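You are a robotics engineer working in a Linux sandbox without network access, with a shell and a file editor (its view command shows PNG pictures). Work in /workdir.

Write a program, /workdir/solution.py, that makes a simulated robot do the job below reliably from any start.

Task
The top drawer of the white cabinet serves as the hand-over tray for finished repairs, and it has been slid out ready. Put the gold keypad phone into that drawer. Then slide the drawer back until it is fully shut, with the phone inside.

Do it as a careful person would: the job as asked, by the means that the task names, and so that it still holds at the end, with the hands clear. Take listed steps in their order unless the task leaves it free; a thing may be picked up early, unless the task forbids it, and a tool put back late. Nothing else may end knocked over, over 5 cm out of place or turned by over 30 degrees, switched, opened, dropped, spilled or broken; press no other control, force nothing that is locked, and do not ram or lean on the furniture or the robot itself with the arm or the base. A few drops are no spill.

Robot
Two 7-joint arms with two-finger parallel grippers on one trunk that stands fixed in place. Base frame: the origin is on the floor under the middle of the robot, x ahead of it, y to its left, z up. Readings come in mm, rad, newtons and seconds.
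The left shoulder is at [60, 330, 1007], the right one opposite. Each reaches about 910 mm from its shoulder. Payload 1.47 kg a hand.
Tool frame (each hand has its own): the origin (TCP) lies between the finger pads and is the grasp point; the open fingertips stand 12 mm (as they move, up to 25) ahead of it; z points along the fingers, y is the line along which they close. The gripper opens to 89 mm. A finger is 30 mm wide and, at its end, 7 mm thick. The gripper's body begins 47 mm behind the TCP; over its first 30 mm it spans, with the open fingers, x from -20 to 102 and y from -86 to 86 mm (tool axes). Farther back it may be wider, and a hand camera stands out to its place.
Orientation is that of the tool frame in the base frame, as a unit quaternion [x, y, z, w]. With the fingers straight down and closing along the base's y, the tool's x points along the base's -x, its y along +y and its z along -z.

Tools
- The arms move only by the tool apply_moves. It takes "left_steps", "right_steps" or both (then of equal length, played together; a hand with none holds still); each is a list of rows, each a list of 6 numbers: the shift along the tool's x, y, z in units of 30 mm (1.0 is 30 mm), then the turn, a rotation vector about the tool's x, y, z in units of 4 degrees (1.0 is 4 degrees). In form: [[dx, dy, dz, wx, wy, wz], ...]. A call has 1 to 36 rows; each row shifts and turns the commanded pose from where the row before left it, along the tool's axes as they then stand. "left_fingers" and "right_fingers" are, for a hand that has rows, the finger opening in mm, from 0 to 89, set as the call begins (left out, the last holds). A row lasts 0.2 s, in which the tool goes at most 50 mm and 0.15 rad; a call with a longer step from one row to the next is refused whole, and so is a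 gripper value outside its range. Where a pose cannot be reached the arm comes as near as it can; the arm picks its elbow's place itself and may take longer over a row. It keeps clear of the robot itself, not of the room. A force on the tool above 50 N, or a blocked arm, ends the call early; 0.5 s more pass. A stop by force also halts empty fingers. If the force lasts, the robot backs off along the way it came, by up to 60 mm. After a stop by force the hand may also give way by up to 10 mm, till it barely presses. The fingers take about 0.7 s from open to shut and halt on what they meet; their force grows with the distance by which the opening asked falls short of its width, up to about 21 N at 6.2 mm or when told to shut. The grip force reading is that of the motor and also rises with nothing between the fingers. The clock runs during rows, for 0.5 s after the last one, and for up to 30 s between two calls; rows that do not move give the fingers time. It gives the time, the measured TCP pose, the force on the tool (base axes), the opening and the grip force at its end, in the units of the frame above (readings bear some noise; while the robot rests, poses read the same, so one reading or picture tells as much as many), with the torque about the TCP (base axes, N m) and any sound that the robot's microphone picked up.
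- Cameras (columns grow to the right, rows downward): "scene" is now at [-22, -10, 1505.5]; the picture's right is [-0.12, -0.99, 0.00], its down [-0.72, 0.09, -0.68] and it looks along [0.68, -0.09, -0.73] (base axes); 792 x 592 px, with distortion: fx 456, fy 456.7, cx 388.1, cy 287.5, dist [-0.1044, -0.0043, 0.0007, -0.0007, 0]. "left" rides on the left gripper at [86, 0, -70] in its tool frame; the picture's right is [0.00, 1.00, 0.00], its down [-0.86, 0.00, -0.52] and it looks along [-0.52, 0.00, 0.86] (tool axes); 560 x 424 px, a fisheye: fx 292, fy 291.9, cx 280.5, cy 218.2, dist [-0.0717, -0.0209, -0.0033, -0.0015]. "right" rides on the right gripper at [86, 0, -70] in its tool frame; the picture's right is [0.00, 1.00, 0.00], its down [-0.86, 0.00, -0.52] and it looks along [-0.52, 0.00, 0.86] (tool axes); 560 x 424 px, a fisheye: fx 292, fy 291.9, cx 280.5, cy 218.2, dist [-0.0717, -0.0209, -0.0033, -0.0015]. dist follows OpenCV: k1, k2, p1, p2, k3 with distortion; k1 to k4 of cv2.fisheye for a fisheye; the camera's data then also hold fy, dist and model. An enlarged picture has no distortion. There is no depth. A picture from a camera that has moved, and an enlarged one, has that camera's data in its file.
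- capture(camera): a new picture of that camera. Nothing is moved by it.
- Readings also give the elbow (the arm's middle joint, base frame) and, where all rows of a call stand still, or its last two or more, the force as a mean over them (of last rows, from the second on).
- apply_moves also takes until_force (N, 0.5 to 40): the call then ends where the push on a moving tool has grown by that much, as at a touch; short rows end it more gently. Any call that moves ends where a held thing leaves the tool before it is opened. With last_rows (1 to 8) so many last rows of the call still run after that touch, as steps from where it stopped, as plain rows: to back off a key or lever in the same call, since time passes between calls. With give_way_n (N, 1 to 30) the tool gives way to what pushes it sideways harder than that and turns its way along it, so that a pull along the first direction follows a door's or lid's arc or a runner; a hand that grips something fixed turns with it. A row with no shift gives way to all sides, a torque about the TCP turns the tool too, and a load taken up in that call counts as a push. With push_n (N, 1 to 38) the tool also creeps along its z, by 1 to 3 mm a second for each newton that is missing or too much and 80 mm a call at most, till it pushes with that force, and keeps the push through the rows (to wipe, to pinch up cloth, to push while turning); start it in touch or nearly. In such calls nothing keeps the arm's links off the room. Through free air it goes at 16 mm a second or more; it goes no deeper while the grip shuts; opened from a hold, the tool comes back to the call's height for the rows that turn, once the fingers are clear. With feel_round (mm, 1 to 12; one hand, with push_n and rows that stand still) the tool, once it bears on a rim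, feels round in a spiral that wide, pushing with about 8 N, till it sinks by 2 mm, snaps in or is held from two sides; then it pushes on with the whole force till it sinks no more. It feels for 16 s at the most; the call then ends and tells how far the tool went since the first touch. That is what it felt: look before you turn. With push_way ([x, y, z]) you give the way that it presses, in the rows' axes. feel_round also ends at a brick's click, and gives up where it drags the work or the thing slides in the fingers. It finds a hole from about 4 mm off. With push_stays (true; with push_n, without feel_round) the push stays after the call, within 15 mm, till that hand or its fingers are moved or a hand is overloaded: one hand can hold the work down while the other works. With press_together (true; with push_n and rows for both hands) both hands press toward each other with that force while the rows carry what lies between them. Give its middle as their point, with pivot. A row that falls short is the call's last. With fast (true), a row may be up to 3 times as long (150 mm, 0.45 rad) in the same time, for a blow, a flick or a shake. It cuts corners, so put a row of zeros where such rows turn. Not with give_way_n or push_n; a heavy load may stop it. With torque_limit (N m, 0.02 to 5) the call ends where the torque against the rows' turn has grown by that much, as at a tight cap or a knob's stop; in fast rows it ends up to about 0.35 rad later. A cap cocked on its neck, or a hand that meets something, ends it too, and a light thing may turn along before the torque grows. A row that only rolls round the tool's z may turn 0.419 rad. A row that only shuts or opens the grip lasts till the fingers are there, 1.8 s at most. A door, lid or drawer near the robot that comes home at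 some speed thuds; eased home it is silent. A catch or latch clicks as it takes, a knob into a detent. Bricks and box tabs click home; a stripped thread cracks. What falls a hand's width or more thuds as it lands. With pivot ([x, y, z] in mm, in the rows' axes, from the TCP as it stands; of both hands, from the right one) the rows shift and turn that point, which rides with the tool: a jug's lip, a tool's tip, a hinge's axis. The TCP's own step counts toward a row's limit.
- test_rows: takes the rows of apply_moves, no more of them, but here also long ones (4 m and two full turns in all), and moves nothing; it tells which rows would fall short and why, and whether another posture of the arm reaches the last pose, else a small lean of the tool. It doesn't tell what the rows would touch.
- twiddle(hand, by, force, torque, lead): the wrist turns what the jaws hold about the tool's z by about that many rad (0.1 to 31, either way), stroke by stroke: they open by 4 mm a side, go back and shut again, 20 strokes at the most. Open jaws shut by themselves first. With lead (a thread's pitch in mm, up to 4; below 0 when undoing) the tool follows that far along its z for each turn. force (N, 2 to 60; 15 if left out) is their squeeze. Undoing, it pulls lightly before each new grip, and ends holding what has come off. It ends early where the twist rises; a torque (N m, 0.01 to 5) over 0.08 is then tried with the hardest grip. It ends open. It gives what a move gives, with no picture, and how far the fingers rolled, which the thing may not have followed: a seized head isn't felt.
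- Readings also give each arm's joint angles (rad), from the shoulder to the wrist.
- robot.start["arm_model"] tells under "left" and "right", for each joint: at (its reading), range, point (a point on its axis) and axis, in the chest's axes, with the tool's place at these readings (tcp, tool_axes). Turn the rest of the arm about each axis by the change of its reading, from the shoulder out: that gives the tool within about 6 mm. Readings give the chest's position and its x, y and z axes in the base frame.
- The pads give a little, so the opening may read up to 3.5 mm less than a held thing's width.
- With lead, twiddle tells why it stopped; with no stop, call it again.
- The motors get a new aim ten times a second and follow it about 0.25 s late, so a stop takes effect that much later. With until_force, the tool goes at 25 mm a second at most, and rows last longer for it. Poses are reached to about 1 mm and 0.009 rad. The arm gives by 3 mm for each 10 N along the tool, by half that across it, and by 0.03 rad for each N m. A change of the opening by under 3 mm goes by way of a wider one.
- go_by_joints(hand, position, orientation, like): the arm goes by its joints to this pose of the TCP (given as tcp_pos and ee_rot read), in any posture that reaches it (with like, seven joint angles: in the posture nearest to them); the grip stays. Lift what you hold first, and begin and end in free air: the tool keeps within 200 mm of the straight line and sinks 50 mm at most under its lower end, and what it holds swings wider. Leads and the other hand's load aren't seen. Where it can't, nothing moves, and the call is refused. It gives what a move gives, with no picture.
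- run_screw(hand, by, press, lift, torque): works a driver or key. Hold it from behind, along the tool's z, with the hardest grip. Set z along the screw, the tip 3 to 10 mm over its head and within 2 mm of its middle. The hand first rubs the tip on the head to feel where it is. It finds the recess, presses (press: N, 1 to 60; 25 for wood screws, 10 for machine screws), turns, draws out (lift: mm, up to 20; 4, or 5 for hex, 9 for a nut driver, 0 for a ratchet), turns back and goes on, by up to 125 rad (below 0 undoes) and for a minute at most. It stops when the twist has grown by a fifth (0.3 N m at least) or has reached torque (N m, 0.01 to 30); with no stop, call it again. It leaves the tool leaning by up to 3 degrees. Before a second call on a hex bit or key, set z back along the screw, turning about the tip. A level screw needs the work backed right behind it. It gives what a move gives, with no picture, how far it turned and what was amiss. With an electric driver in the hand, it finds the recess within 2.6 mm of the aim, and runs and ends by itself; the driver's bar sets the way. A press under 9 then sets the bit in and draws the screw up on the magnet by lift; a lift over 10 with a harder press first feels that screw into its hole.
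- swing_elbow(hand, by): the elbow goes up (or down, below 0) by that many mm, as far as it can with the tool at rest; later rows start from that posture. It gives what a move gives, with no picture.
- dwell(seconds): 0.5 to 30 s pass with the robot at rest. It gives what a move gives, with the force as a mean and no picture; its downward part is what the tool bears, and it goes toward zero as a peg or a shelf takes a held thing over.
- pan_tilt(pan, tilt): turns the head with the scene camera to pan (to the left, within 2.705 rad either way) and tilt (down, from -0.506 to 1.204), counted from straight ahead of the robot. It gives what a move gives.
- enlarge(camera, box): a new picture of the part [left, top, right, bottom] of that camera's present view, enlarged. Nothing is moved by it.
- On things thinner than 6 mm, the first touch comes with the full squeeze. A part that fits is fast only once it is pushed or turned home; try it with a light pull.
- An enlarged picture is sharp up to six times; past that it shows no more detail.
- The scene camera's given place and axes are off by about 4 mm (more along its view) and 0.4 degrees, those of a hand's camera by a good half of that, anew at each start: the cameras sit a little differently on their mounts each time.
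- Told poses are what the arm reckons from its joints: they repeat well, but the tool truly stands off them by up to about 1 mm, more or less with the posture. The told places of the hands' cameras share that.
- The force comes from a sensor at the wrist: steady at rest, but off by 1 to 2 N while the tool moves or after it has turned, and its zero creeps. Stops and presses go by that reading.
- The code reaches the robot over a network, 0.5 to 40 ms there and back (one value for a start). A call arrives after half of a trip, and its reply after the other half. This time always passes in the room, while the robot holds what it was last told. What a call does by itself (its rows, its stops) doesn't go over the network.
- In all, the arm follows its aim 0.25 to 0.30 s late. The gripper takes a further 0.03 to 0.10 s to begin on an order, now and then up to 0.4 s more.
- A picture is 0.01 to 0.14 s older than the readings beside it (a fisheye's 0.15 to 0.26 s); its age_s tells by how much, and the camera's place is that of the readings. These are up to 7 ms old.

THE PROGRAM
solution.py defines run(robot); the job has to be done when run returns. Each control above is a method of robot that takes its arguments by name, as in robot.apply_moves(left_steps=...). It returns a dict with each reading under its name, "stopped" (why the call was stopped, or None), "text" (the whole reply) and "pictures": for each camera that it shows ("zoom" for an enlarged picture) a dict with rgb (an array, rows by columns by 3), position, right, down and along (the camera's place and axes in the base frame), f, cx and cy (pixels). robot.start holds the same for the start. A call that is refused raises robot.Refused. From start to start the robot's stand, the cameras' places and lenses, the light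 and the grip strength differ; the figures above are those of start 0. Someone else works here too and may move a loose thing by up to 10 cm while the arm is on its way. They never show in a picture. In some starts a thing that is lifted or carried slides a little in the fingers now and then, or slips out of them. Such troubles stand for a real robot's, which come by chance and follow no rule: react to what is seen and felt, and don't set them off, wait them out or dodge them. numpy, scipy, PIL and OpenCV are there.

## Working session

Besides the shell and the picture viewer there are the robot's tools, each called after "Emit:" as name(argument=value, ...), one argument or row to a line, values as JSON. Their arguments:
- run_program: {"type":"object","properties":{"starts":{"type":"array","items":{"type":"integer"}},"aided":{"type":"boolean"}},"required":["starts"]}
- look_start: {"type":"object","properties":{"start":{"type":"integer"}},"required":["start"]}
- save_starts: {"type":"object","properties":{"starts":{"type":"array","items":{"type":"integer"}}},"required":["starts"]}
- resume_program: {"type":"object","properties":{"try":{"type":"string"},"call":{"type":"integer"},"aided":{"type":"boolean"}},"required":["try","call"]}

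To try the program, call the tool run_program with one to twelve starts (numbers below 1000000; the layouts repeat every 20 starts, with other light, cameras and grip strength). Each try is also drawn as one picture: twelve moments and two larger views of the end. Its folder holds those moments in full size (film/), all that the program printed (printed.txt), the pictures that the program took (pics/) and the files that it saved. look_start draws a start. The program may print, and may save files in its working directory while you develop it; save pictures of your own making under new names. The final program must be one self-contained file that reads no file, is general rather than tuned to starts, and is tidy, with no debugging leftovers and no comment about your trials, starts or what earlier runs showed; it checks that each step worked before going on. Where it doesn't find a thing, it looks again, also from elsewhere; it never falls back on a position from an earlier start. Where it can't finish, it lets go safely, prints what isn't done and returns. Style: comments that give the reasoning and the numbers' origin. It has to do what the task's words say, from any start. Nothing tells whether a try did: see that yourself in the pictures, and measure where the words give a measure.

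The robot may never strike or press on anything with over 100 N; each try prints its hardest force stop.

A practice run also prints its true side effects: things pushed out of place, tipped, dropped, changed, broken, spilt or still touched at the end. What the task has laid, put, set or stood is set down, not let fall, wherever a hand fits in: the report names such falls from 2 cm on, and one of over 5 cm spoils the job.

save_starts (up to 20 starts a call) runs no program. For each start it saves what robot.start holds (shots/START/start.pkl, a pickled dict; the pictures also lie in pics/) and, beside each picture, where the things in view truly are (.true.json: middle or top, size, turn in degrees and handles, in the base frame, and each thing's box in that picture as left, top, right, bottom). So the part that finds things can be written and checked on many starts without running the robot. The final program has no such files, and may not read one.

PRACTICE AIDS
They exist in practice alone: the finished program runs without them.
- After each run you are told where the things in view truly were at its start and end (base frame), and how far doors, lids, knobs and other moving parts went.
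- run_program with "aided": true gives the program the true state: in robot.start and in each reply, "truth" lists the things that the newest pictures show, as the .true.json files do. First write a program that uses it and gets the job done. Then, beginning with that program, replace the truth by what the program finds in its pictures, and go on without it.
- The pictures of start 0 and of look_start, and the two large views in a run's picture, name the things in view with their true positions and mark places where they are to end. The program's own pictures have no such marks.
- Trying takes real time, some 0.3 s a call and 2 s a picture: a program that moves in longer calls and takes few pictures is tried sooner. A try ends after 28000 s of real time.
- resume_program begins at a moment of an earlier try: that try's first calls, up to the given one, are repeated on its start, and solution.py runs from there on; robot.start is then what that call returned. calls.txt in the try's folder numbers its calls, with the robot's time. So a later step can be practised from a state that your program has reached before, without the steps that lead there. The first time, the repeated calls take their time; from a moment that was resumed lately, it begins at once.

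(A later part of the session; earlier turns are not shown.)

```bash
cd /workdir && ls runs | tail -5 && wc -l src/*.py && cat src/p1_head.py src/p4_job.py
```

```text
009_start20
009_start25
010_start20
010_start25
011_start25
    2 src/cases.py
   49 src/dbg.py
   16 src/fallen.py
   10 src/lax.py
  130 src/p1_head.py
  473 src/p2_vision.py
  220 src/p3_plan.py
  502 src/p4_job.py
   37 src/shove.py
 1439 total
"""Put the gold keypad phone into the open top drawer, then shut the drawer.

The scene camera finds the phone roughly.  A hand camera then passes over the
drawer and the worktop and measures both by triangulation.  The phone is gripped
by its long sides, so that no key is pressed, lowered slantwise through the
narrow opening and set down by touch.  Last, the shut fingers ease the drawer home.

Lengths are in mm, angles in degrees, forces in N and places in the base frame.
"""

import itertools
from dataclasses import dataclass

import cv2
import numpy as np
from scipy import ndimage
from scipy.spatial.transform import Rotation

# Sizes of the phone and of the cabinet's parts, as measured on them.  Where any
# of them is, and how high, is always taken from pictures and from touch.
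PHONE_LENGTH, PHONE_WIDTH, PHONE_THICK = 113.0, 48.0, 12.0
PANEL_THICK = 18.0       # the drawer's front panel
WALL_THICK = 12.0        # the box's own front wall, right behind the panel ...
WALL_DROP = 25.0         # ... whose top is this far under the panel's top
FLOOR_DROP = 99.0        # from the panel's top down to the drawer's floor
SIDE_INSET = 42.0        # from an end of the panel to the inside of the side wall
WORKTOP_THICK = 40.0
RIM_DROP = 43.0          # from the worktop's top down to the top of the top drawer's panel
OVERHANG = 30.0          # of the worktop, over the face of a shut drawer
NEIGHBOUR_HEIGHT = 65.0  # the tallest thing that stands near the phone is a 60 mm tub

RELEASE_GAP = 55.0       # frees the phone by 3.5 mm a side; the knuckles spread with it
CARRY_LIFT = 16.0        # clear of the worktop even if the phone tips a little in the fingers
VIEW_HEIGHT = 260.0      # of a hand camera over the worktop: the whole drawer is in view
SURVEY_TILT = 25.0       # of the hand, whose camera then looks nearly straight down
TOUCH_FORCE = 4.0        # twice the wrist sensor's error in motion

CAMERA_IN_TOOL = np.array([86.0, 0.0, -70.0])
UP = np.array([0.0, 0.0, 1.0])


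class Trouble(Exception):
    """A step did not work."""


class Slipped(Trouble):
    def __init__(self):
        super().__init__("the phone has slipped out of the fingers")


# ---------------------------------------------------------------- geometry

def sind(angle):
    return np.sin(np.radians(angle))


def cosd(angle):
    return np.cos(np.radians(angle))


def level_axes(yaw):
    """Rows: the level direction of that yaw, and the one to its left."""
    return np.array([[cosd(yaw), sind(yaw)], [-sind(yaw), cosd(yaw)]])


def at_height(xy, z):
    xy = np.asarray(xy, float)
    return np.concatenate([xy, np.full(xy.shape[:-1] + (1,), z)], axis=-1)


def attitude(yaw, tilt):
    """Tool axes with the fingers tilted from straight down toward yaw.

    They close along a level line, and the camera rides on top, where no tilt
    can bring it down on the worktop.
    """
    x = np.array([cosd(tilt) * cosd(yaw), cosd(tilt) * sind(yaw), sind(tilt)])
    z = np.array([sind(tilt) * cosd(yaw), sind(tilt) * sind(yaw), -cosd(tilt)])
    return np.column_stack([x, np.cross(z, x), z])


def tip_ahead(gap):
    """From the TCP to the fingertips: they swing on 55 mm links, 12 open and 25 shut."""
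    return np.sqrt(55.0 ** 2 - (gap / 2 - 9.0) ** 2) - 30.0


def tip_corner(gap, tilt):
    """How far ahead of and under the TCP the low corner of a 30 mm wide fingertip is."""
    ahead = tip_ahead(gap)
    return ahead * sind(tilt) - 15 * cosd(tilt), ahead * cosd(tilt) + 15 * sind(tilt)


def box(xs, ys, zs):
    return np.array(list(itertools.product(xs, ys, zs)), float)


def wireframe(corners, step=4.0):
    """Points along the lines between all corners of a convex part."""
    return np.vstack([np.linspace(a, b, int(np.linalg.norm(a - b) / step) + 2)
                      for a, b in itertools.combinations(corners, 2)])


def gripper_parts(gap):
    """Body, fingers and finger links in the tool frame, measured on their silhouettes."""
    parts = [np.vstack([box((-20, 29), (-50, 50), [-48]), box((-37, 37), (-22, 22), [-150]),
                        box((-22, 22), (-44, 44), [-150])])]
    half, tip = gap / 2, tip_ahead(gap)
    knuckle = (np.interp(gap, (0, 46, 58, 89), (52, 72, 77, 86)),
               np.interp(gap, (0, 46, 58, 89), (-40, -50, -55, -72)))
    for side in (-1, 1):
        parts.append(box((-15, 15), (side * half, side * (half + 7)), (tip, tip - 40)))
        parts.append(box((-9, 9), (side * half, side * (half + 14)), (tip - 9, tip - 40)))
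        parts.append(np.array([(x, side * y, z) for x in (-7, 7)
                               for y, z in ((half + 14, tip - 40), knuckle, (50, -80), (20, -48))]))
    return parts


def hand_outline(gap):
    """Points all over the hand, with what is mounted on it, in the tool frame."""
    camera = np.array([(x, y, z) for x, z in ((75, -79), (95, -67), (107, -87), (87, -98))
                       for y in (-12, 12)])
    boom = np.array([(38, 0, -123), (82, 0, -88)])
    back_box = box((-55, -31), (-19, 19), (-82, -118))
    plug = box((-10, 10), (37, 53), (-155, -185))
    wrist = [np.array([(40 * cosd(a), 40 * sind(a), z) for z in (-150, -280)])
             for a in range(0, 360, 20)]
    parts = gripper_parts(gap) + [camera, boom, back_box, plug] + wrist
    return np.vstack([wireframe(part) for part in parts])


# ---------------------------------------------------------------- one arm

class Arm:
    """One arm, moved through poses (TCP place, tool axes) given in the base frame."""

    def __init__(self, robot, name):
        self.robot, self.name, self.reply = robot, name, robot.start
        self.side = 1 if name == "left" else -1
        self.shoulder = (np.array(robot.start["chest position"])
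                         + robot.start["arm_model"][name]["point"][0])
        self.camera_error = np.zeros(3)    # of its told place, in the tool frame

    @property
    def pose(self):
        return (np.array(self.reply[self.name + "_tcp_pos"], float),
                Rotation.from_quat(self.reply[self.name + "_ee_rot"]).as_matrix())

    @property
    def gap(self):
        return float(np.clip(self.reply[self.name + "_finger_gap"], 0, 89))

    @property
    def holds_phone(self):
        return abs(self.gap - PHONE_WIDTH) < 5 and self.reply[self.name + "_gripper_force"] > 4

    def rows(self, way, step, turn_step):
        """Straight, evenly turning rows through these poses, in apply_moves' units."""
        rows, here = [], self.pose
        for end in way:
            turn = Rotation.from_matrix(here[1].T @ end[1]).as_rotvec(degrees=True)
            shift = end[0] - here[0]
            count = int(max(np.linalg.norm(shift) / step, np.linalg.norm(turn) / turn_step)) + 1
            for i in range(count):
                axes = between(here, end, i / count)[1]
                rows.append(np.append(shift @ axes / 30.0, turn / 4.0) / count)
            here = end
        return np.array(rows).tolist()

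    def can_follow(self, way):
        reply = self.robot.test_rows(**{self.name + "_steps": self.rows(way, 100.0, 25.0)})
        return "fall short" not in reply["text"]

    def move(self, way, step=35.0, fingers=None, until_force=None):
        """Go through these poses at step mm a row; tells whether a touch ended the move."""
        rows, holding = self.rows(way, step, 6.5), self.holds_phone
        options = {} if until_force is None else {"until_force": until_force}
        if fingers is not None:
            options[self.name + "_fingers"] = float(fingers)
        for first in range(0, len(rows), 36):
            options[self.name + "_steps"] = rows[first:first + 36]
            self.reply = self.robot.apply_moves(**options)
            stopped = self.reply["stopped"]
            if stopped and until_force and "as was asked" in stopped:
                return True
            if stopped and "left the tool" in stopped:
                if holding:
                    raise Slipped()
                # The late report of a slip that the grip force has already shown.
                return self.move(way, step, fingers, until_force)
            if stopped:
                raise Trouble(stopped)
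        (tcp, axes), (aim, aim_axes) = self.pose, way[-1]
        if np.linalg.norm(tcp - aim) > 8 or Rotation.from_matrix(axes.T @ aim_axes).magnitude() > 0.06:
            raise Trouble(f"the {self.name} hand fell short of its aim")
        return False

    def set_fingers(self, gap):
        self.move([self.pose], fingers=gap)

    def look(self, held=()):
        """A picture from the hand, with the hand itself and what it holds masked out."""
        # A picture is up to 0.26 s older than its told place, so the arm settles first.
        self.reply = self.robot.dwell(seconds=0.5)
        picture = dict(self.robot.capture(camera=self.name)["pictures"][self.name])
        tcp, axes = self.pose
        parts = gripper_parts(self.gap) + list(held)
        picture["usable"] = usable_pixels(picture, [part @ axes.T + tcp for part in parts])
        picture["position"] = np.array(picture["position"], float) - axes @ self.camera_error
        return picture

    def lift_elbow(self):
        """A flat reach lets the elbow sink inward, where the joints have little travel left."""
        if self.side * (self.reply[self.name + "_elbow"][1] - self.shoulder[1]) < -150:
            self.reply = self.robot.swing_elbow(hand=self.name, by=150)

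    def park(self):
        """Wait high in front of the own shoulder, out of the head's view and the other arm's way."""
        axes = self.pose[1]
        heading = np.degrees(np.arctan2(axes[0, 1], -axes[1, 1]))
        self.move([(self.shoulder + (270, self.side * 20, 100), attitude(heading, 0))])

    def turn_camera_ahead(self):
        """Roll a hand that points down till its camera is on the far side."""
        tcp, axes = self.pose
        if axes[0, 0] > 0:
            return
        for via in (-90 * self.side, 90 * self.side):
            way = [(tcp, attitude(via, 0)), (tcp, attitude(0, 0))]
            if self.can_follow(way):
                self.move(way, fingers=89)
                return
        raise Trouble(f"the {self.name} wrist cannot be turned round")


# ---------------------------------------------------------------- the job

class Job:
    def __init__(self, robot):
        self.robot = robot
        self.arm, self.other = Arm(robot, "left"), Arm(robot, "right")
        self.cabinet = None
        self.floor_space = None
        self.way_in = []           # the poses by which the hand went down into the drawer
        self.picked_at = None      # the pose in which the phone was last lifted
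        self.phone_inside = False

    def run(self):
        self.other.park()
        self.arm.park()
        phone = self.spot_phone()
        if phone.xy[1] < 0:
            self.arm, self.other = self.other, self.arm
        self.arm.turn_camera_ahead()
        self.survey(phone)
        self.stow_phone(phone.xy)
        self.arm.turn_camera_ahead()
        self.shut_drawer()

    # ---- looking

    def head_pictures(self):
        """The head's present view, then others all over the space before the robot."""
        yield self.robot.capture(camera="scene")["pictures"]["scene"]
        for pan, tilt in ((0.0, 0.7), (0.5, 0.8), (-0.5, 0.8), (0.0, 1.0)):
            self.robot.pan_tilt(pan=pan, tilt=tilt)
            self.robot.dwell(seconds=0.5)
            yield self.robot.capture(camera="scene")["pictures"]["scene"]

    def spot_phone(self):
        """Enlarge the head's view of each gold patch in reach, the nearest first."""
        # A usual working height only starts the search; the phone's size tells the true one.
        guess = 850.0
        for picture in self.head_pictures():
            size = np.array(picture["rgb"].shape[1::-1])
            places = [spot.mean(axis=0) for spot in gold_spots(picture, guess, (600, 0), 600)]
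            for xy in sorted(places, key=np.linalg.norm)[:6]:
                pixel = project(picture, at_height([xy], guess + PHONE_THICK))[0]
                corner = np.clip(pixel - size / 12, 0, size * 5 / 6)
                window = np.append(corner, corner + size / 6).astype(int).tolist()
                zoom = self.robot.enlarge(camera="scene", box=window)["pictures"]["zoom"]
                phone = find_phone_at_any_height(zoom, xy, guess)
                if phone:
                    return phone
        raise Trouble("the gold keypad phone is nowhere to be seen")

    def look_down(self, eye, yaw=0.0):
        """A picture from that place or, if it is too far out, from as near as the arm gets."""
        eye = np.array(eye, float)
        while not within_reach(self.arm.shoulder, camera_pose(eye, yaw, SURVEY_TILT)) and eye[0] > 500:
            eye[0] -= 10
        self.arm.move([camera_pose(eye, yaw, SURVEY_TILT)], fingers=89)
        return self.arm.look()

    def survey(self, phone):
        """Three views of the worktop, then three of the drawer; from elsewhere if need be."""
        arm, turn = self.arm, -50.0 * self.arm.side
        for shift in ((0, 0, 0), (-20, 40 * arm.side, 20), (20, -30 * arm.side, 40)):
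            eye = at_height(phone.xy - (70, 0), phone.base + VIEW_HEIGHT) + shift
            before, over = self.look_down(eye - (100, 0, 0)), self.look_down(eye)
            top = worktop_height(before, over, phone)
            edge = top and worktop_edge(before, 0.0, top)
            if edge is None:
                continue
            # The opening leaves about 10 mm a side, so the camera's few mm are worth finding.
            error = camera_error(over, self.look_down(over["position"], turn), turn, top)
            if error is not None:
                arm.camera_error += at_height(error, 0.0) @ attitude(0, SURVEY_TILT)
            pictures = [self.look_down(np.add((edge - back, phone.xy[1], top + VIEW_HEIGHT), shift))
                        for back in (-20, 120, 190)]
            self.cabinet = measure_cabinet(pictures, top)
            if self.cabinet:
                self.floor_space = drawer_space(pictures, self.cabinet)
                return
        raise Trouble("no open drawer was found under the worktop")

    def view_of_worktop(self, xy):
        """From nearly above that place or, if it is far, from as near as the arm gets."""
        for back in range(70, 300, 20):
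            eye = at_height(xy - level_axes(self.cabinet.yaw)[0] * back, self.cabinet.top + VIEW_HEIGHT)
            pose = camera_pose(eye, self.cabinet.yaw, 17 + back / 8)
            if within_reach(self.arm.shoulder, pose):
                break
        return pose

    def views_of_drawer(self, v):
        """From above the opening, then from over the panel to see in under the worktop."""
        cabinet = self.cabinet
        eyes = (((cabinet.face + cabinet.edge) / 2, VIEW_HEIGHT, 25), (cabinet.face + 20, 210, 35))
        return [camera_pose(cabinet.place(u, v, cabinet.top + height), cabinet.yaw, tilt)
                for u, height, tilt in eyes]

    def search_views(self, expected):
        """First where the phone should be, then round about, then where the head sees it."""
        cabinet = self.cabinet
        u, v = cabinet.local(expected)
        middle = (cabinet.left + cabinet.right) / 2
        for across in (v, middle + 120, middle - 120):
            worktop = [self.view_of_worktop(cabinet.place(max(u, cabinet.edge + 60), across, 0)[:2])]
            drawer = self.views_of_drawer(across)
            yield from worktop + drawer if u > cabinet.edge else drawer + worktop
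        self.arm.park()
        yield self.view_of_worktop(self.spot_phone().xy)

    def locate(self, expected):
        """The phone on the worktop, with the free space round it; None if it is in the drawer."""
        for view in self.search_views(expected):
            if not self.arm.can_follow([view]):
                continue
            self.arm.move([view], fingers=89)
            picture = self.arm.look()
            phone = phone_on_worktop(picture, self.cabinet)
            if phone:
                return phone, worktop_space(picture, phone, self.cabinet)
            if phone_in_drawer(picture, self.cabinet):
                return None
        raise Trouble("the phone is neither on the worktop nor in the drawer")

    def look_again(self, phone):
        """The phone as seen from close by; it may have been moved while the hand came."""
        now = Outline(self.arm.look(), phone.base, phone.xy).fit(phone.xy, phone.yaw)
        if now is None or np.linalg.norm(now.xy - phone.xy) > 8 or abs(now.yaw - phone.yaw) > 6:
            raise Trouble("the phone is no longer where it was seen")
        return now

    # ---- the phone

    def stow_phone(self, expected):
        """Look, grip and carry, over again after any mishap, till the phone is seen inside."""
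        found, set_down = self.locate(expected), False
        for _ in range(10):
            if found is None:
                break
            phone, space = found
            try:
                grip = self.choose_grip(phone, space)
                self.take_hold(grip, phone)
                if grip.carries:
                    self.carry_into_drawer(grip, space)
                else:
                    self.draw_into_the_open(grip, phone, space)
                expected, set_down = self.arm.pose[0][:2], grip.carries
            except Trouble as trouble:
                print(f"Looking for the phone again: {trouble}.")
                expected, set_down = (phone.xy + self.arm.pose[0][:2]) / 2, False
            self.withdraw()
            found = self.locate(expected)
        if found is not None:
            raise Trouble("the phone could not be brought into the drawer")
        self.phone_inside = True
        if not set_down:
            print("The phone has fallen into the drawer.")
            if not self.take_up_fallen_phone(self.cabinet.local(expected)[1]):
                print("Not done: it could not be taken up and set down; it lies as it fell.")

    def choose_grip(self, phone, space):
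        """The best grip that the arm's joints allow; with none, the other arm takes over."""
        for grip in possible_grips(phone, self.arm.shoulder, space):
            if self.arm.can_follow(way_to_phone(grip, phone, self.arm.shoulder)):
                return grip
        if possible_grips(phone, self.other.shoulder, space):
            self.arm.park()
            self.arm, self.other = self.other, self.arm
            self.arm.turn_camera_ahead()
        raise Trouble("the phone is out of that hand's reach")

    def take_hold(self, grip, phone):
        """Shut the fingers on the phone's sides, as low as the worktop lets them."""
        arm = self.arm
        arm.move(way_to_phone(grip, phone, arm.shoulder)[:1], fingers=grip.opening)
        phone = self.look_again(phone)
        if arm.move(way_to_phone(grip, phone, arm.shoulder)[1:2], until_force=TOUCH_FORCE + 1):
            raise Trouble("the hand met something on its way down to the phone")
        phone = self.look_again(phone)
        early = self.pinch(grip, grip.pose(phone, grip.opening))
        self.picked_at = arm.pose
        if grip.carries:
            # Out in the open it was the worktop that they touched; that corrects the camera.
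            self.cabinet.top += early
            arm.camera_error -= early * UP @ attitude(0, SURVEY_TILT)

    def pinch(self, grip, aim):
        """Feel down to the surface and shut the fingers; gives how far over aim they touched."""
        arm = self.arm
        # The camera tells heights to about 4 mm; allow four times that.
        if not arm.move([raised(aim, -16)], step=3.0, until_force=TOUCH_FORCE):
            raise Trouble("the fingers found no surface beside the phone")
        early = arm.pose[0][2] - aim[0][2]
        if early > 16:
            raise Trouble("a finger came down on something")

        # The tips move ahead as they shut; rise by just that much.
        advance = tip_corner(PHONE_WIDTH, grip.tilt)[1] - tip_corner(grip.opening, grip.tilt)[1]
        arm.move([raised(aim, early + advance)])
        arm.set_fingers(0)
        if not arm.holds_phone:
            arm.set_fingers(grip.opening)
            raise Trouble("the fingers did not shut on the phone's sides")
        return early

    def draw_into_the_open(self, grip, phone, space):
        """Slide an awkwardly placed phone to where it can be gripped at its middle."""
        arm, cabinet = self.arm, self.cabinet
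        straight = Grip(0, grip.tilt, grip.back, grip.opening)
        goal = Phone(open_place(phone, space, cabinet), cabinet.yaw - 10 * arm.side, cabinet.top)
        end = straight.pose(goal, PHONE_WIDTH)
        start = raised(arm.pose, 3)
        over = raised(end, start[0][2] - end[0][2])
        arm.move([start] + way_over_worktop(straight, start, over, space, cabinet), step=12.0)
        self.picked_at = end

    def carry_into_drawer(self, grip, space):
        arm, cabinet = self.arm, self.cabinet
        near_v = cabinet.local(arm.pose[0])[1]
        way = way_into_drawer(grip, arm.side, near_v, cabinet, self.floor_space)
        lifted = raised(arm.pose, CARRY_LIFT)
        across = way_over_worktop(grip, lifted, way[0], space, cabinet)
        arm.move([lifted], step=8.0)
        self.check_hold()
        arm.move(across, step=20.0)
        # If something stops the hand too high, look at the floor anew and shift a little.
        for nudge in (5.0, -5.0, None):
            if self.lower(way):
                arm.set_fingers(RELEASE_GAP)
                return
            self.leave_drawer()
            if nudge is not None:
                self.floor_space = drawer_space(self.floor_pictures(grip), cabinet)
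                way = [(tcp + cabinet.place(nudge, 0, 0), axes) for tcp, axes
                       in way_into_drawer(grip, arm.side, near_v, cabinet, self.floor_space)]
                arm.move([raised(way[0], 60), way[0]], step=20.0)
        raise Trouble("the way down into the drawer is blocked")

    def check_hold(self):
        if not self.arm.holds_phone:
            raise Slipped()

    def lower(self, way):
        """Go down into the drawer by feel; tells whether the phone has come to rest on its floor."""
        arm = self.arm
        self.check_hold()
        self.way_in = way
        beyond = raised(way[-1], -12)
        touched = arm.move(way[1:-1], until_force=TOUCH_FORCE + 1)
        touched = touched or arm.move([beyond], step=3.0, until_force=TOUCH_FORCE)
        if touched and 3 < arm.pose[0][2] - way[-1][0][2] < 30:
            # A phone that has tipped in the fingers lands on one end; this push lays it flat.
            touched = arm.move([beyond], step=2.0, until_force=8.0)
        self.check_hold()
        return touched and arm.pose[0][2] - way[-1][0][2] < 14

    def floor_pictures(self, grip):
        """Two views of the drawer's floor, so that the held phone hides no part in both."""
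        cabinet, pictures = self.cabinet, []
        self.arm.move([raised(self.arm.pose, 60)], step=20.0)
        for shift in (-90, 90):
            view = self.views_of_drawer((cabinet.left + cabinet.right) / 2 + shift)[1]
            self.arm.move([(view[0] + cabinet.place(70, 0, 0), view[1])], step=20.0)
            pictures.append(self.arm.look(held=[grip.phone_corners(play=6.0)]))
        return pictures

    def take_up_fallen_phone(self, v):
        """Lift a phone that has fallen in and lay it flat and free; tells whether that worked."""
        arm, cabinet = self.arm, self.cabinet
        for view in 2 * self.views_of_drawer(v):
            arm.turn_camera_ahead()
            arm.move([view], fingers=89)
            picture = arm.look()
            phone = find_phone(picture, cabinet.floor, picture["position"], 300)
            if phone is None:
                continue
            for grip, way in ways_to_fallen_phone(phone, cabinet, self.floor_space):
                approach = [raised(way[0], 100), way[0]]
                if way[0][1][0, 0] < 0:
                    approach.insert(0, (approach[0][0], attitude(-90 * arm.side, 0)))
                if arm.can_follow(approach + way[1:]):
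                    break
            else:
                return False
            try:
                arm.move(approach, fingers=grip.opening)
                self.lift_and_lay(grip, way)
                return True
            except Trouble as trouble:
                print(f"Looking for the phone again: {trouble}.")
            finally:
                self.withdraw()
        return False

    def lift_and_lay(self, grip, way):
        arm, self.way_in = self.arm, way
        if arm.move(way[1:-1], until_force=TOUCH_FORCE + 1):
            raise Trouble("the hand met something on its way down to the phone")
        self.pinch(grip, way[-1])
        try:
            arm.move([raised(arm.pose, 22)], step=8.0)
            self.check_hold()
            if not self.lower(way[-3:]):
                raise Trouble("the phone did not come to rest on the floor")
        finally:
            self.way_in = way
            arm.set_fingers(RELEASE_GAP)

    def leave_drawer(self):
        """Go back up the way the hand came in."""
        height = self.arm.pose[0][2]
        way_out = [pose for pose in reversed(self.way_in) if pose[0][2] > height + 3]
        if way_out:
            self.arm.move(way_out, step=12.0)
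        self.way_in = []

    def withdraw(self):
        """Get the hand clear and empty; a phone that it still holds goes back on the worktop."""
        arm = self.arm
        try:
            self.leave_drawer()
            if arm.holds_phone:
                height = max(arm.pose[0][2] - self.picked_at[0][2], 3)
                arm.move([raised(self.picked_at, height)], step=20.0)
                self.check_hold()
                arm.move([raised(self.picked_at, -8)], step=3.0, until_force=TOUCH_FORCE)
                arm.set_fingers(RELEASE_GAP + 5)
        except Slipped:
            self.leave_drawer()
        tcp, axes = arm.pose
        rise = self.cabinet.top + NEIGHBOUR_HEIGHT + 50 - tcp[2]
        if rise > 0:
            clear = raised(arm.pose, rise)
            if not within_reach(arm.shoulder, clear):
                clear[0][:2] -= 60 * axes[:2, 2]
            arm.move([raised(arm.pose, min(rise, 20)), clear], step=25.0)
        arm.lift_elbow()

    # ---- the drawer

    def shut_drawer(self):
        """Push the middle of the panel, above the handle, with the shut fingers."""
        arm, cabinet = self.arm, self.cabinet
        middle, home = (cabinet.left + cabinet.right) / 2, cabinet.edge + OVERHANG

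        def pushing(u):
            """The pose with the fingertips at u; 28 mm under the rim they miss worktop and handle."""
            return cabinet.place(u - lead, middle, cabinet.rim - 28), axes

        def tips():
            return cabinet.local(arm.pose[0])[0] + lead

        for yaw, tilt in ((0, 70), (0, 58), (-20 * arm.side, 70), (-35 * arm.side, 60)):
            axes = attitude(cabinet.yaw + yaw, tilt)
            lead = (box((-15, 15), (-7, 7), [tip_ahead(0)]) @ attitude(yaw, tilt)[0]).max()
            ready = pushing(cabinet.face - 25)
            if arm.can_follow([raised(ready, 160), ready, pushing(home + 10)]):
                break
        else:
            raise Trouble("the drawer's front is out of reach")
        arm.move([raised(ready, 160), raised(ready, 65)], fingers=0)
        if arm.move([ready], until_force=6.0):
            raise Trouble("the hand met something in front of the drawer")

        # The runners take about 4 N.  The last 15 mm go slowly, so that it comes home softly.
        arm.move([pushing(home - 15)], step=5.0, until_force=15.0)
        shut = False
        for force in (10.0, 15.0, 20.0, 25.0):
            before = tips()
            stopped = arm.move([pushing(home + 20)], step=2.0, until_force=force)
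            # Shut: it is in under the worktop, and a harder push gets it no farther.
            shut = stopped and tips() > home - 8 and tips() - before < 1.5
            if shut:
                break
        if shut:
            # Let go and feel for it again, to know that it has stayed there.
            end = tips()
            arm.move([pushing(end - 15)], step=5.0)
            arm.move([pushing(end + 5)], step=2.0, until_force=TOUCH_FORCE)
            shut = tips() > end - 3
        arm.move([pushing(max(tips() - 120, cabinet.face - 25))], step=25.0)
        if not shut:
            raise Trouble("the drawer does not go fully home")


def run(robot):
    job = Job(robot)
    try:
        job.run()
        print("Done: the phone lies in the top drawer, and the drawer is shut.")
    except (Trouble, robot.Refused) as trouble:
        undone = "" if job.phone_inside else "the phone is not in the drawer, and "
        print(f"Not done: {undone}the drawer is not shut ({trouble}).")
        try:
            if job.cabinet:
                job.withdraw()
        except (Trouble, robot.Refused) as stuck:
            print(f"The hand could not be taken clear ({stuck}).")
```

```bash
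cd /workdir && cat src/p3_plan.py
```

```text
# ---------------------------------------------------------------- planning

def wrapped(angle):
    return (angle + 180.0) % 360.0 - 180.0


def within_reach(shoulder, pose):
    """Whether the wrist joint comes within the arm's 649 mm, with some bend to spare.

    By the arm's model it lies 247 mm behind the TCP and 76 mm off the tool's axis.
    """
    tcp, axes = pose
    reach = tcp - 247.0 * axes[:, 2] - shoulder
    along = reach @ axes[:, 2]
    return np.hypot(along, np.sqrt(reach @ reach - along ** 2) - 76.0) < 638.0


def raised(pose, height):
    return pose[0] + height * UP, pose[1]


def between(start, end, share):
    turn = Rotation.from_matrix(start[1].T @ end[1]).as_rotvec()
    return (start[0] + share * (end[0] - start[0]),
            start[1] @ Rotation.from_rotvec(share * turn).as_matrix())


def camera_pose(position, yaw, tilt):
    """The pose that puts the hand's camera there; at a tilt of 31 it looks straight down."""
    axes = attitude(yaw, tilt)
    return position - axes @ CAMERA_IN_TOOL, axes


@dataclass
class Grip:
    """A way to hold the phone by its long sides."""
    turn: float       # the hand's yaw, counted from the phone's
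    tilt: float
    back: float       # from the phone's middle toward its near end
    opening: float

    @property
    def carries(self):
        """Near enough to the middle to hold the phone level, and steep enough for the drawer."""
        return self.back <= 15 and self.tilt <= 50 and self.turn % 180 == 0

    def pose(self, phone, gap):
        """With the fingertips' low corners right on the surface beside the phone."""
        ahead, under = tip_corner(PHONE_WIDTH, self.tilt)[0], tip_corner(gap, self.tilt)[1]
        lengthwise = level_axes(phone.yaw + 180 * round(self.turn / 180))[0]
        xy = phone.xy - self.back * lengthwise - ahead * level_axes(phone.yaw + self.turn)[0]
        return at_height(xy, phone.base + under), attitude(phone.yaw + self.turn, self.tilt)

    def phone_corners(self, play=0.0):
        """The held phone in the tool frame, made thicker by play above and below."""
        ahead, under = tip_corner(PHONE_WIDTH, self.tilt)
        corners = box((-PHONE_LENGTH / 2, PHONE_LENGTH / 2), (-PHONE_WIDTH / 2, PHONE_WIDTH / 2),
                      (-play, PHONE_THICK + play))
        return (corners + (ahead + self.back, 0, -under)) @ attitude(0, self.tilt)


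def room_on_worktop(points, pose, space, top):
    """How far these points of the tool stay from the things that stand on the worktop."""
    placed = points @ pose[1].T + pose[0]
    return space.clearance(placed[placed[:, 2] < top + NEIGHBOUR_HEIGHT, :2], 1000.0)


def possible_grips(phone, shoulder, space):
    """The grips in reach, best first; those that keep clear of the phone's neighbours lead.

    A steep grip at the middle is best.  More tilt, a grip at the near end and a
    hand set askew each give more reach, or keep the knuckles off a neighbour.
    """
    outward = np.degrees(np.arctan2(*(phone.xy - shoulder[:2])[::-1]))
    facing = 0 if abs(wrapped(phone.yaw - outward)) < 90 else 180
    askew = facing + 15 * np.sign(wrapped(outward - phone.yaw - facing))
    shapes = [(40, 0), (32, 0), (45, 0), (50, 0), (45, 12), (50, 12),
              (40, 44), (50, 44), (58, 44)]
    grips = [Grip(facing, tilt, back, opening) for tilt, back in shapes for opening in (68, 59)]
    grips += [Grip(askew, tilt, back, 74) for tilt, back in shapes]

    def crowding(grip):
        pose = grip.pose(phone, grip.opening)
        return -min(round(room_on_worktop(hand_outline(grip.opening), pose, space, phone.base)), 4)

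    return sorted((grip for grip in grips if within_reach(shoulder, grip.pose(phone, grip.opening))),
                  key=crowding)


def way_to_phone(grip, phone, shoulder):
    """Poses over all its neighbours, just over the phone, and down beside it."""
    pose = grip.pose(phone, grip.opening)
    above = raised(pose, NEIGHBOUR_HEIGHT + 10)
    for _ in range(10):
        if not within_reach(shoulder, above):
            above[0][:2] -= 8 * above[1][:2, 2]
    return [above, raised(pose, PHONE_THICK + 12), pose]


def room_in_opening(section, cabinet):
    """Least distance of (u, z) points from the panel, the wall behind it and the worktop."""
    inner = cabinet.face + PANEL_THICK
    blocks = [(cabinet.face, inner, 0.0, cabinet.rim),
              (inner, inner + WALL_THICK, 0.0, cabinet.rim - WALL_DROP),
              (cabinet.edge, np.inf, cabinet.top - WORKTOP_THICK, cabinet.top)]
    u, z, room = section[..., 0], section[..., 1], np.inf
    for u0, u1, z0, z1 in blocks:
        du, dz = np.maximum(u0 - u, u - u1), np.maximum(z0 - z, z - z1)
        distance = np.hypot(np.maximum(du, 0), np.maximum(dz, 0)) + np.minimum(np.maximum(du, dz), 0)
        room = np.minimum(room, distance.min(axis=-1))
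    return room


def passage(points, axes, landing, cabinet):
    """The TCP's (u, z) from the floor up to carrying height, and the least room on the way.

    landing is the TCP's lowest (u, z); with None for u, the roomiest is taken.
    """
    turned = points @ axes.T
    section = np.unique(np.round([cabinet.local(turned)[:, 0], turned[:, 2]]).T, axis=0)
    us = np.arange(cabinet.face + 30, cabinet.edge + 60, 2.0)
    # The lowest 20 mm are plumb, so that the open fingers leave the phone where it is.
    heights = landing[1] + np.append(0, np.linspace(20, cabinet.top + CARRY_LIFT - cabinet.floor, 11))
    rooms = [room_in_opening(section + at_height(us[:, None], z)[:, None], cabinet) for z in heights]

    # The cheapest way from level to level: tight places cost much, swerving a little.
    swerve = ((us[:, None] - us) / 60) ** 2 + 1e9 * (np.abs(us[:, None] - us) > 16)
    cost = np.exp(3 - rooms[0] / 3) + np.exp(3 - rooms[1] / 3)
    if landing[0] is not None:
        cost += 1e9 * (np.abs(us - landing[0]) > 1)
    sources = []
    for room in rooms[2:]:
        sources.append((cost + swerve).argmin(axis=1))
        cost = (cost + swerve).min(axis=1) + np.exp(3 - room / 3)
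    cells = [cost.argmin()]
    for source in reversed(sources):
        cells.insert(0, source[cells[0]])
    cells.insert(0, cells[0])
    least = min(room[cell] for room, cell in zip(rooms, cells)) if cost.min() < 1e9 else -np.inf
    return list(zip(us[cells], heights)), least


def room_on_floor(points, pose, space, cabinet):
    """How far these points of the tool stay from the drawer's sides and from what lies in it."""
    placed = points @ pose[1].T + pose[0]
    sunk = cabinet.local(placed[placed[:, 2] < cabinet.rim + 10])[:, 1]
    # Nothing that lies in the drawer is taller than its 20 mm roll of tape.
    return min(sunk.min() - cabinet.right - SIDE_INSET, cabinet.left - SIDE_INSET - sunk.max(),
               space.clearance(placed[placed[:, 2] < cabinet.floor + 25, :2], 1000.0))


def way_into_drawer(grip, side, near_v, cabinet, space):
    """Poses from above the opening down to a free place on the drawer's floor.

    The hand is about as long, with its camera, and as wide, with its knuckles, as
    the opening is deep.  It fits on the diagonal, leaning toward its own shoulder.
    """
    points = np.vstack([hand_outline(RELEASE_GAP), wireframe(grip.phone_corners(play=6.0))])
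    landing = None, cabinet.floor + tip_corner(PHONE_WIDTH, grip.tilt)[1]
    attitudes = [attitude(cabinet.yaw - side * yaw, grip.tilt) for yaw in range(44, 61, 4)]
    (path, room), axes = max(((passage(points, axes, landing, cabinet), axes) for axes in attitudes),
                             key=lambda option: option[0][1])
    if room < 2:
        raise Trouble("the hand does not fit through the drawer's opening")

    def merit(v):
        landed = cabinet.place(path[0][0], v, path[0][1]), axes
        return min(room_on_floor(points, landed, space, cabinet), 30.0) - 0.02 * abs(v - near_v)

    v = max(np.arange(cabinet.right, cabinet.left, 4.0), key=merit)
    return [(cabinet.place(u, v, z), axes) for u, z in reversed(path)]


def ways_to_fallen_phone(phone, cabinet, space):
    """Grips on a phone that lies in the drawer, each with its poses down to it; roomiest first."""
    opening = 59
    points, options = hand_outline(opening), []
    for turn, tilt in itertools.product((0, -8, 8, 180, 172, 188), range(0, 51, 10)):
        def room_at_floor(grip):
            tcp, axes = grip.pose(phone, opening)
            placed = points @ axes.T + tcp
            section = np.column_stack([cabinet.local(placed)[:, 0], placed[:, 2]])
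            return min(room_in_opening(section, cabinet), room_on_floor(points, (tcp, axes), space, cabinet))

        grip = max((Grip(turn, tilt, back, opening) for back in (0, 12, -12, 24, -24, 36, -36)),
                   key=lambda grip: min(room_at_floor(grip), 10.0))
        if room_at_floor(grip) < 2:
            continue
        tcp, axes = grip.pose(phone, opening)
        u, v = cabinet.local(tcp)
        path, room = passage(points, axes, (u, tcp[2]), cabinet)
        if room >= 2:
            merit = min(room, room_at_floor(grip), 10.0) - abs(grip.back) / 12 - (turn % 180 != 0)
            options.append((merit, grip, [(cabinet.place(u, v, z), axes) for u, z in reversed(path)]))
    return [option[1:] for option in sorted(options, key=lambda option: -option[0])]


def way_over_worktop(grip, start, end, space, cabinet):
    """The direct way if it is clear; else the phone is first drawn straight out, unturned."""
    points = np.vstack([hand_outline(PHONE_WIDTH), wireframe(grip.phone_corners())])
    outward = at_height(-level_axes(cabinet.yaw)[0], 0.0)
    run = max((end[0] - start[0]) @ outward, 0.0)

    def room(way):
        return min(room_on_worktop(points, between(a, b, share), space, cabinet.top)
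                   for a, b in zip([start] + way, way) for share in np.linspace(0.1, 1, 10))

    ways = [[end]] + [[(start[0] + share * run * outward, start[1]), end] for share in (0.4, 0.7, 1)]
    return max(ways, key=lambda way: min(room(way), 6.0))


def open_place(phone, space, cabinet):
    """A place for the phone near the worktop's front, with room for the knuckles all round."""
    v = cabinet.local(phone.xy)[1]
    places = [cabinet.place(cabinet.edge + 90, v + shift, 0.0)[:2] for shift in range(-110, 111, 5)]
    middle = (cabinet.left + cabinet.right) / 2
    return max(places, key=lambda xy: min(space.clearance(xy, 0.0), 120.0)
               - 0.1 * abs(cabinet.local(xy)[1] - middle))
```

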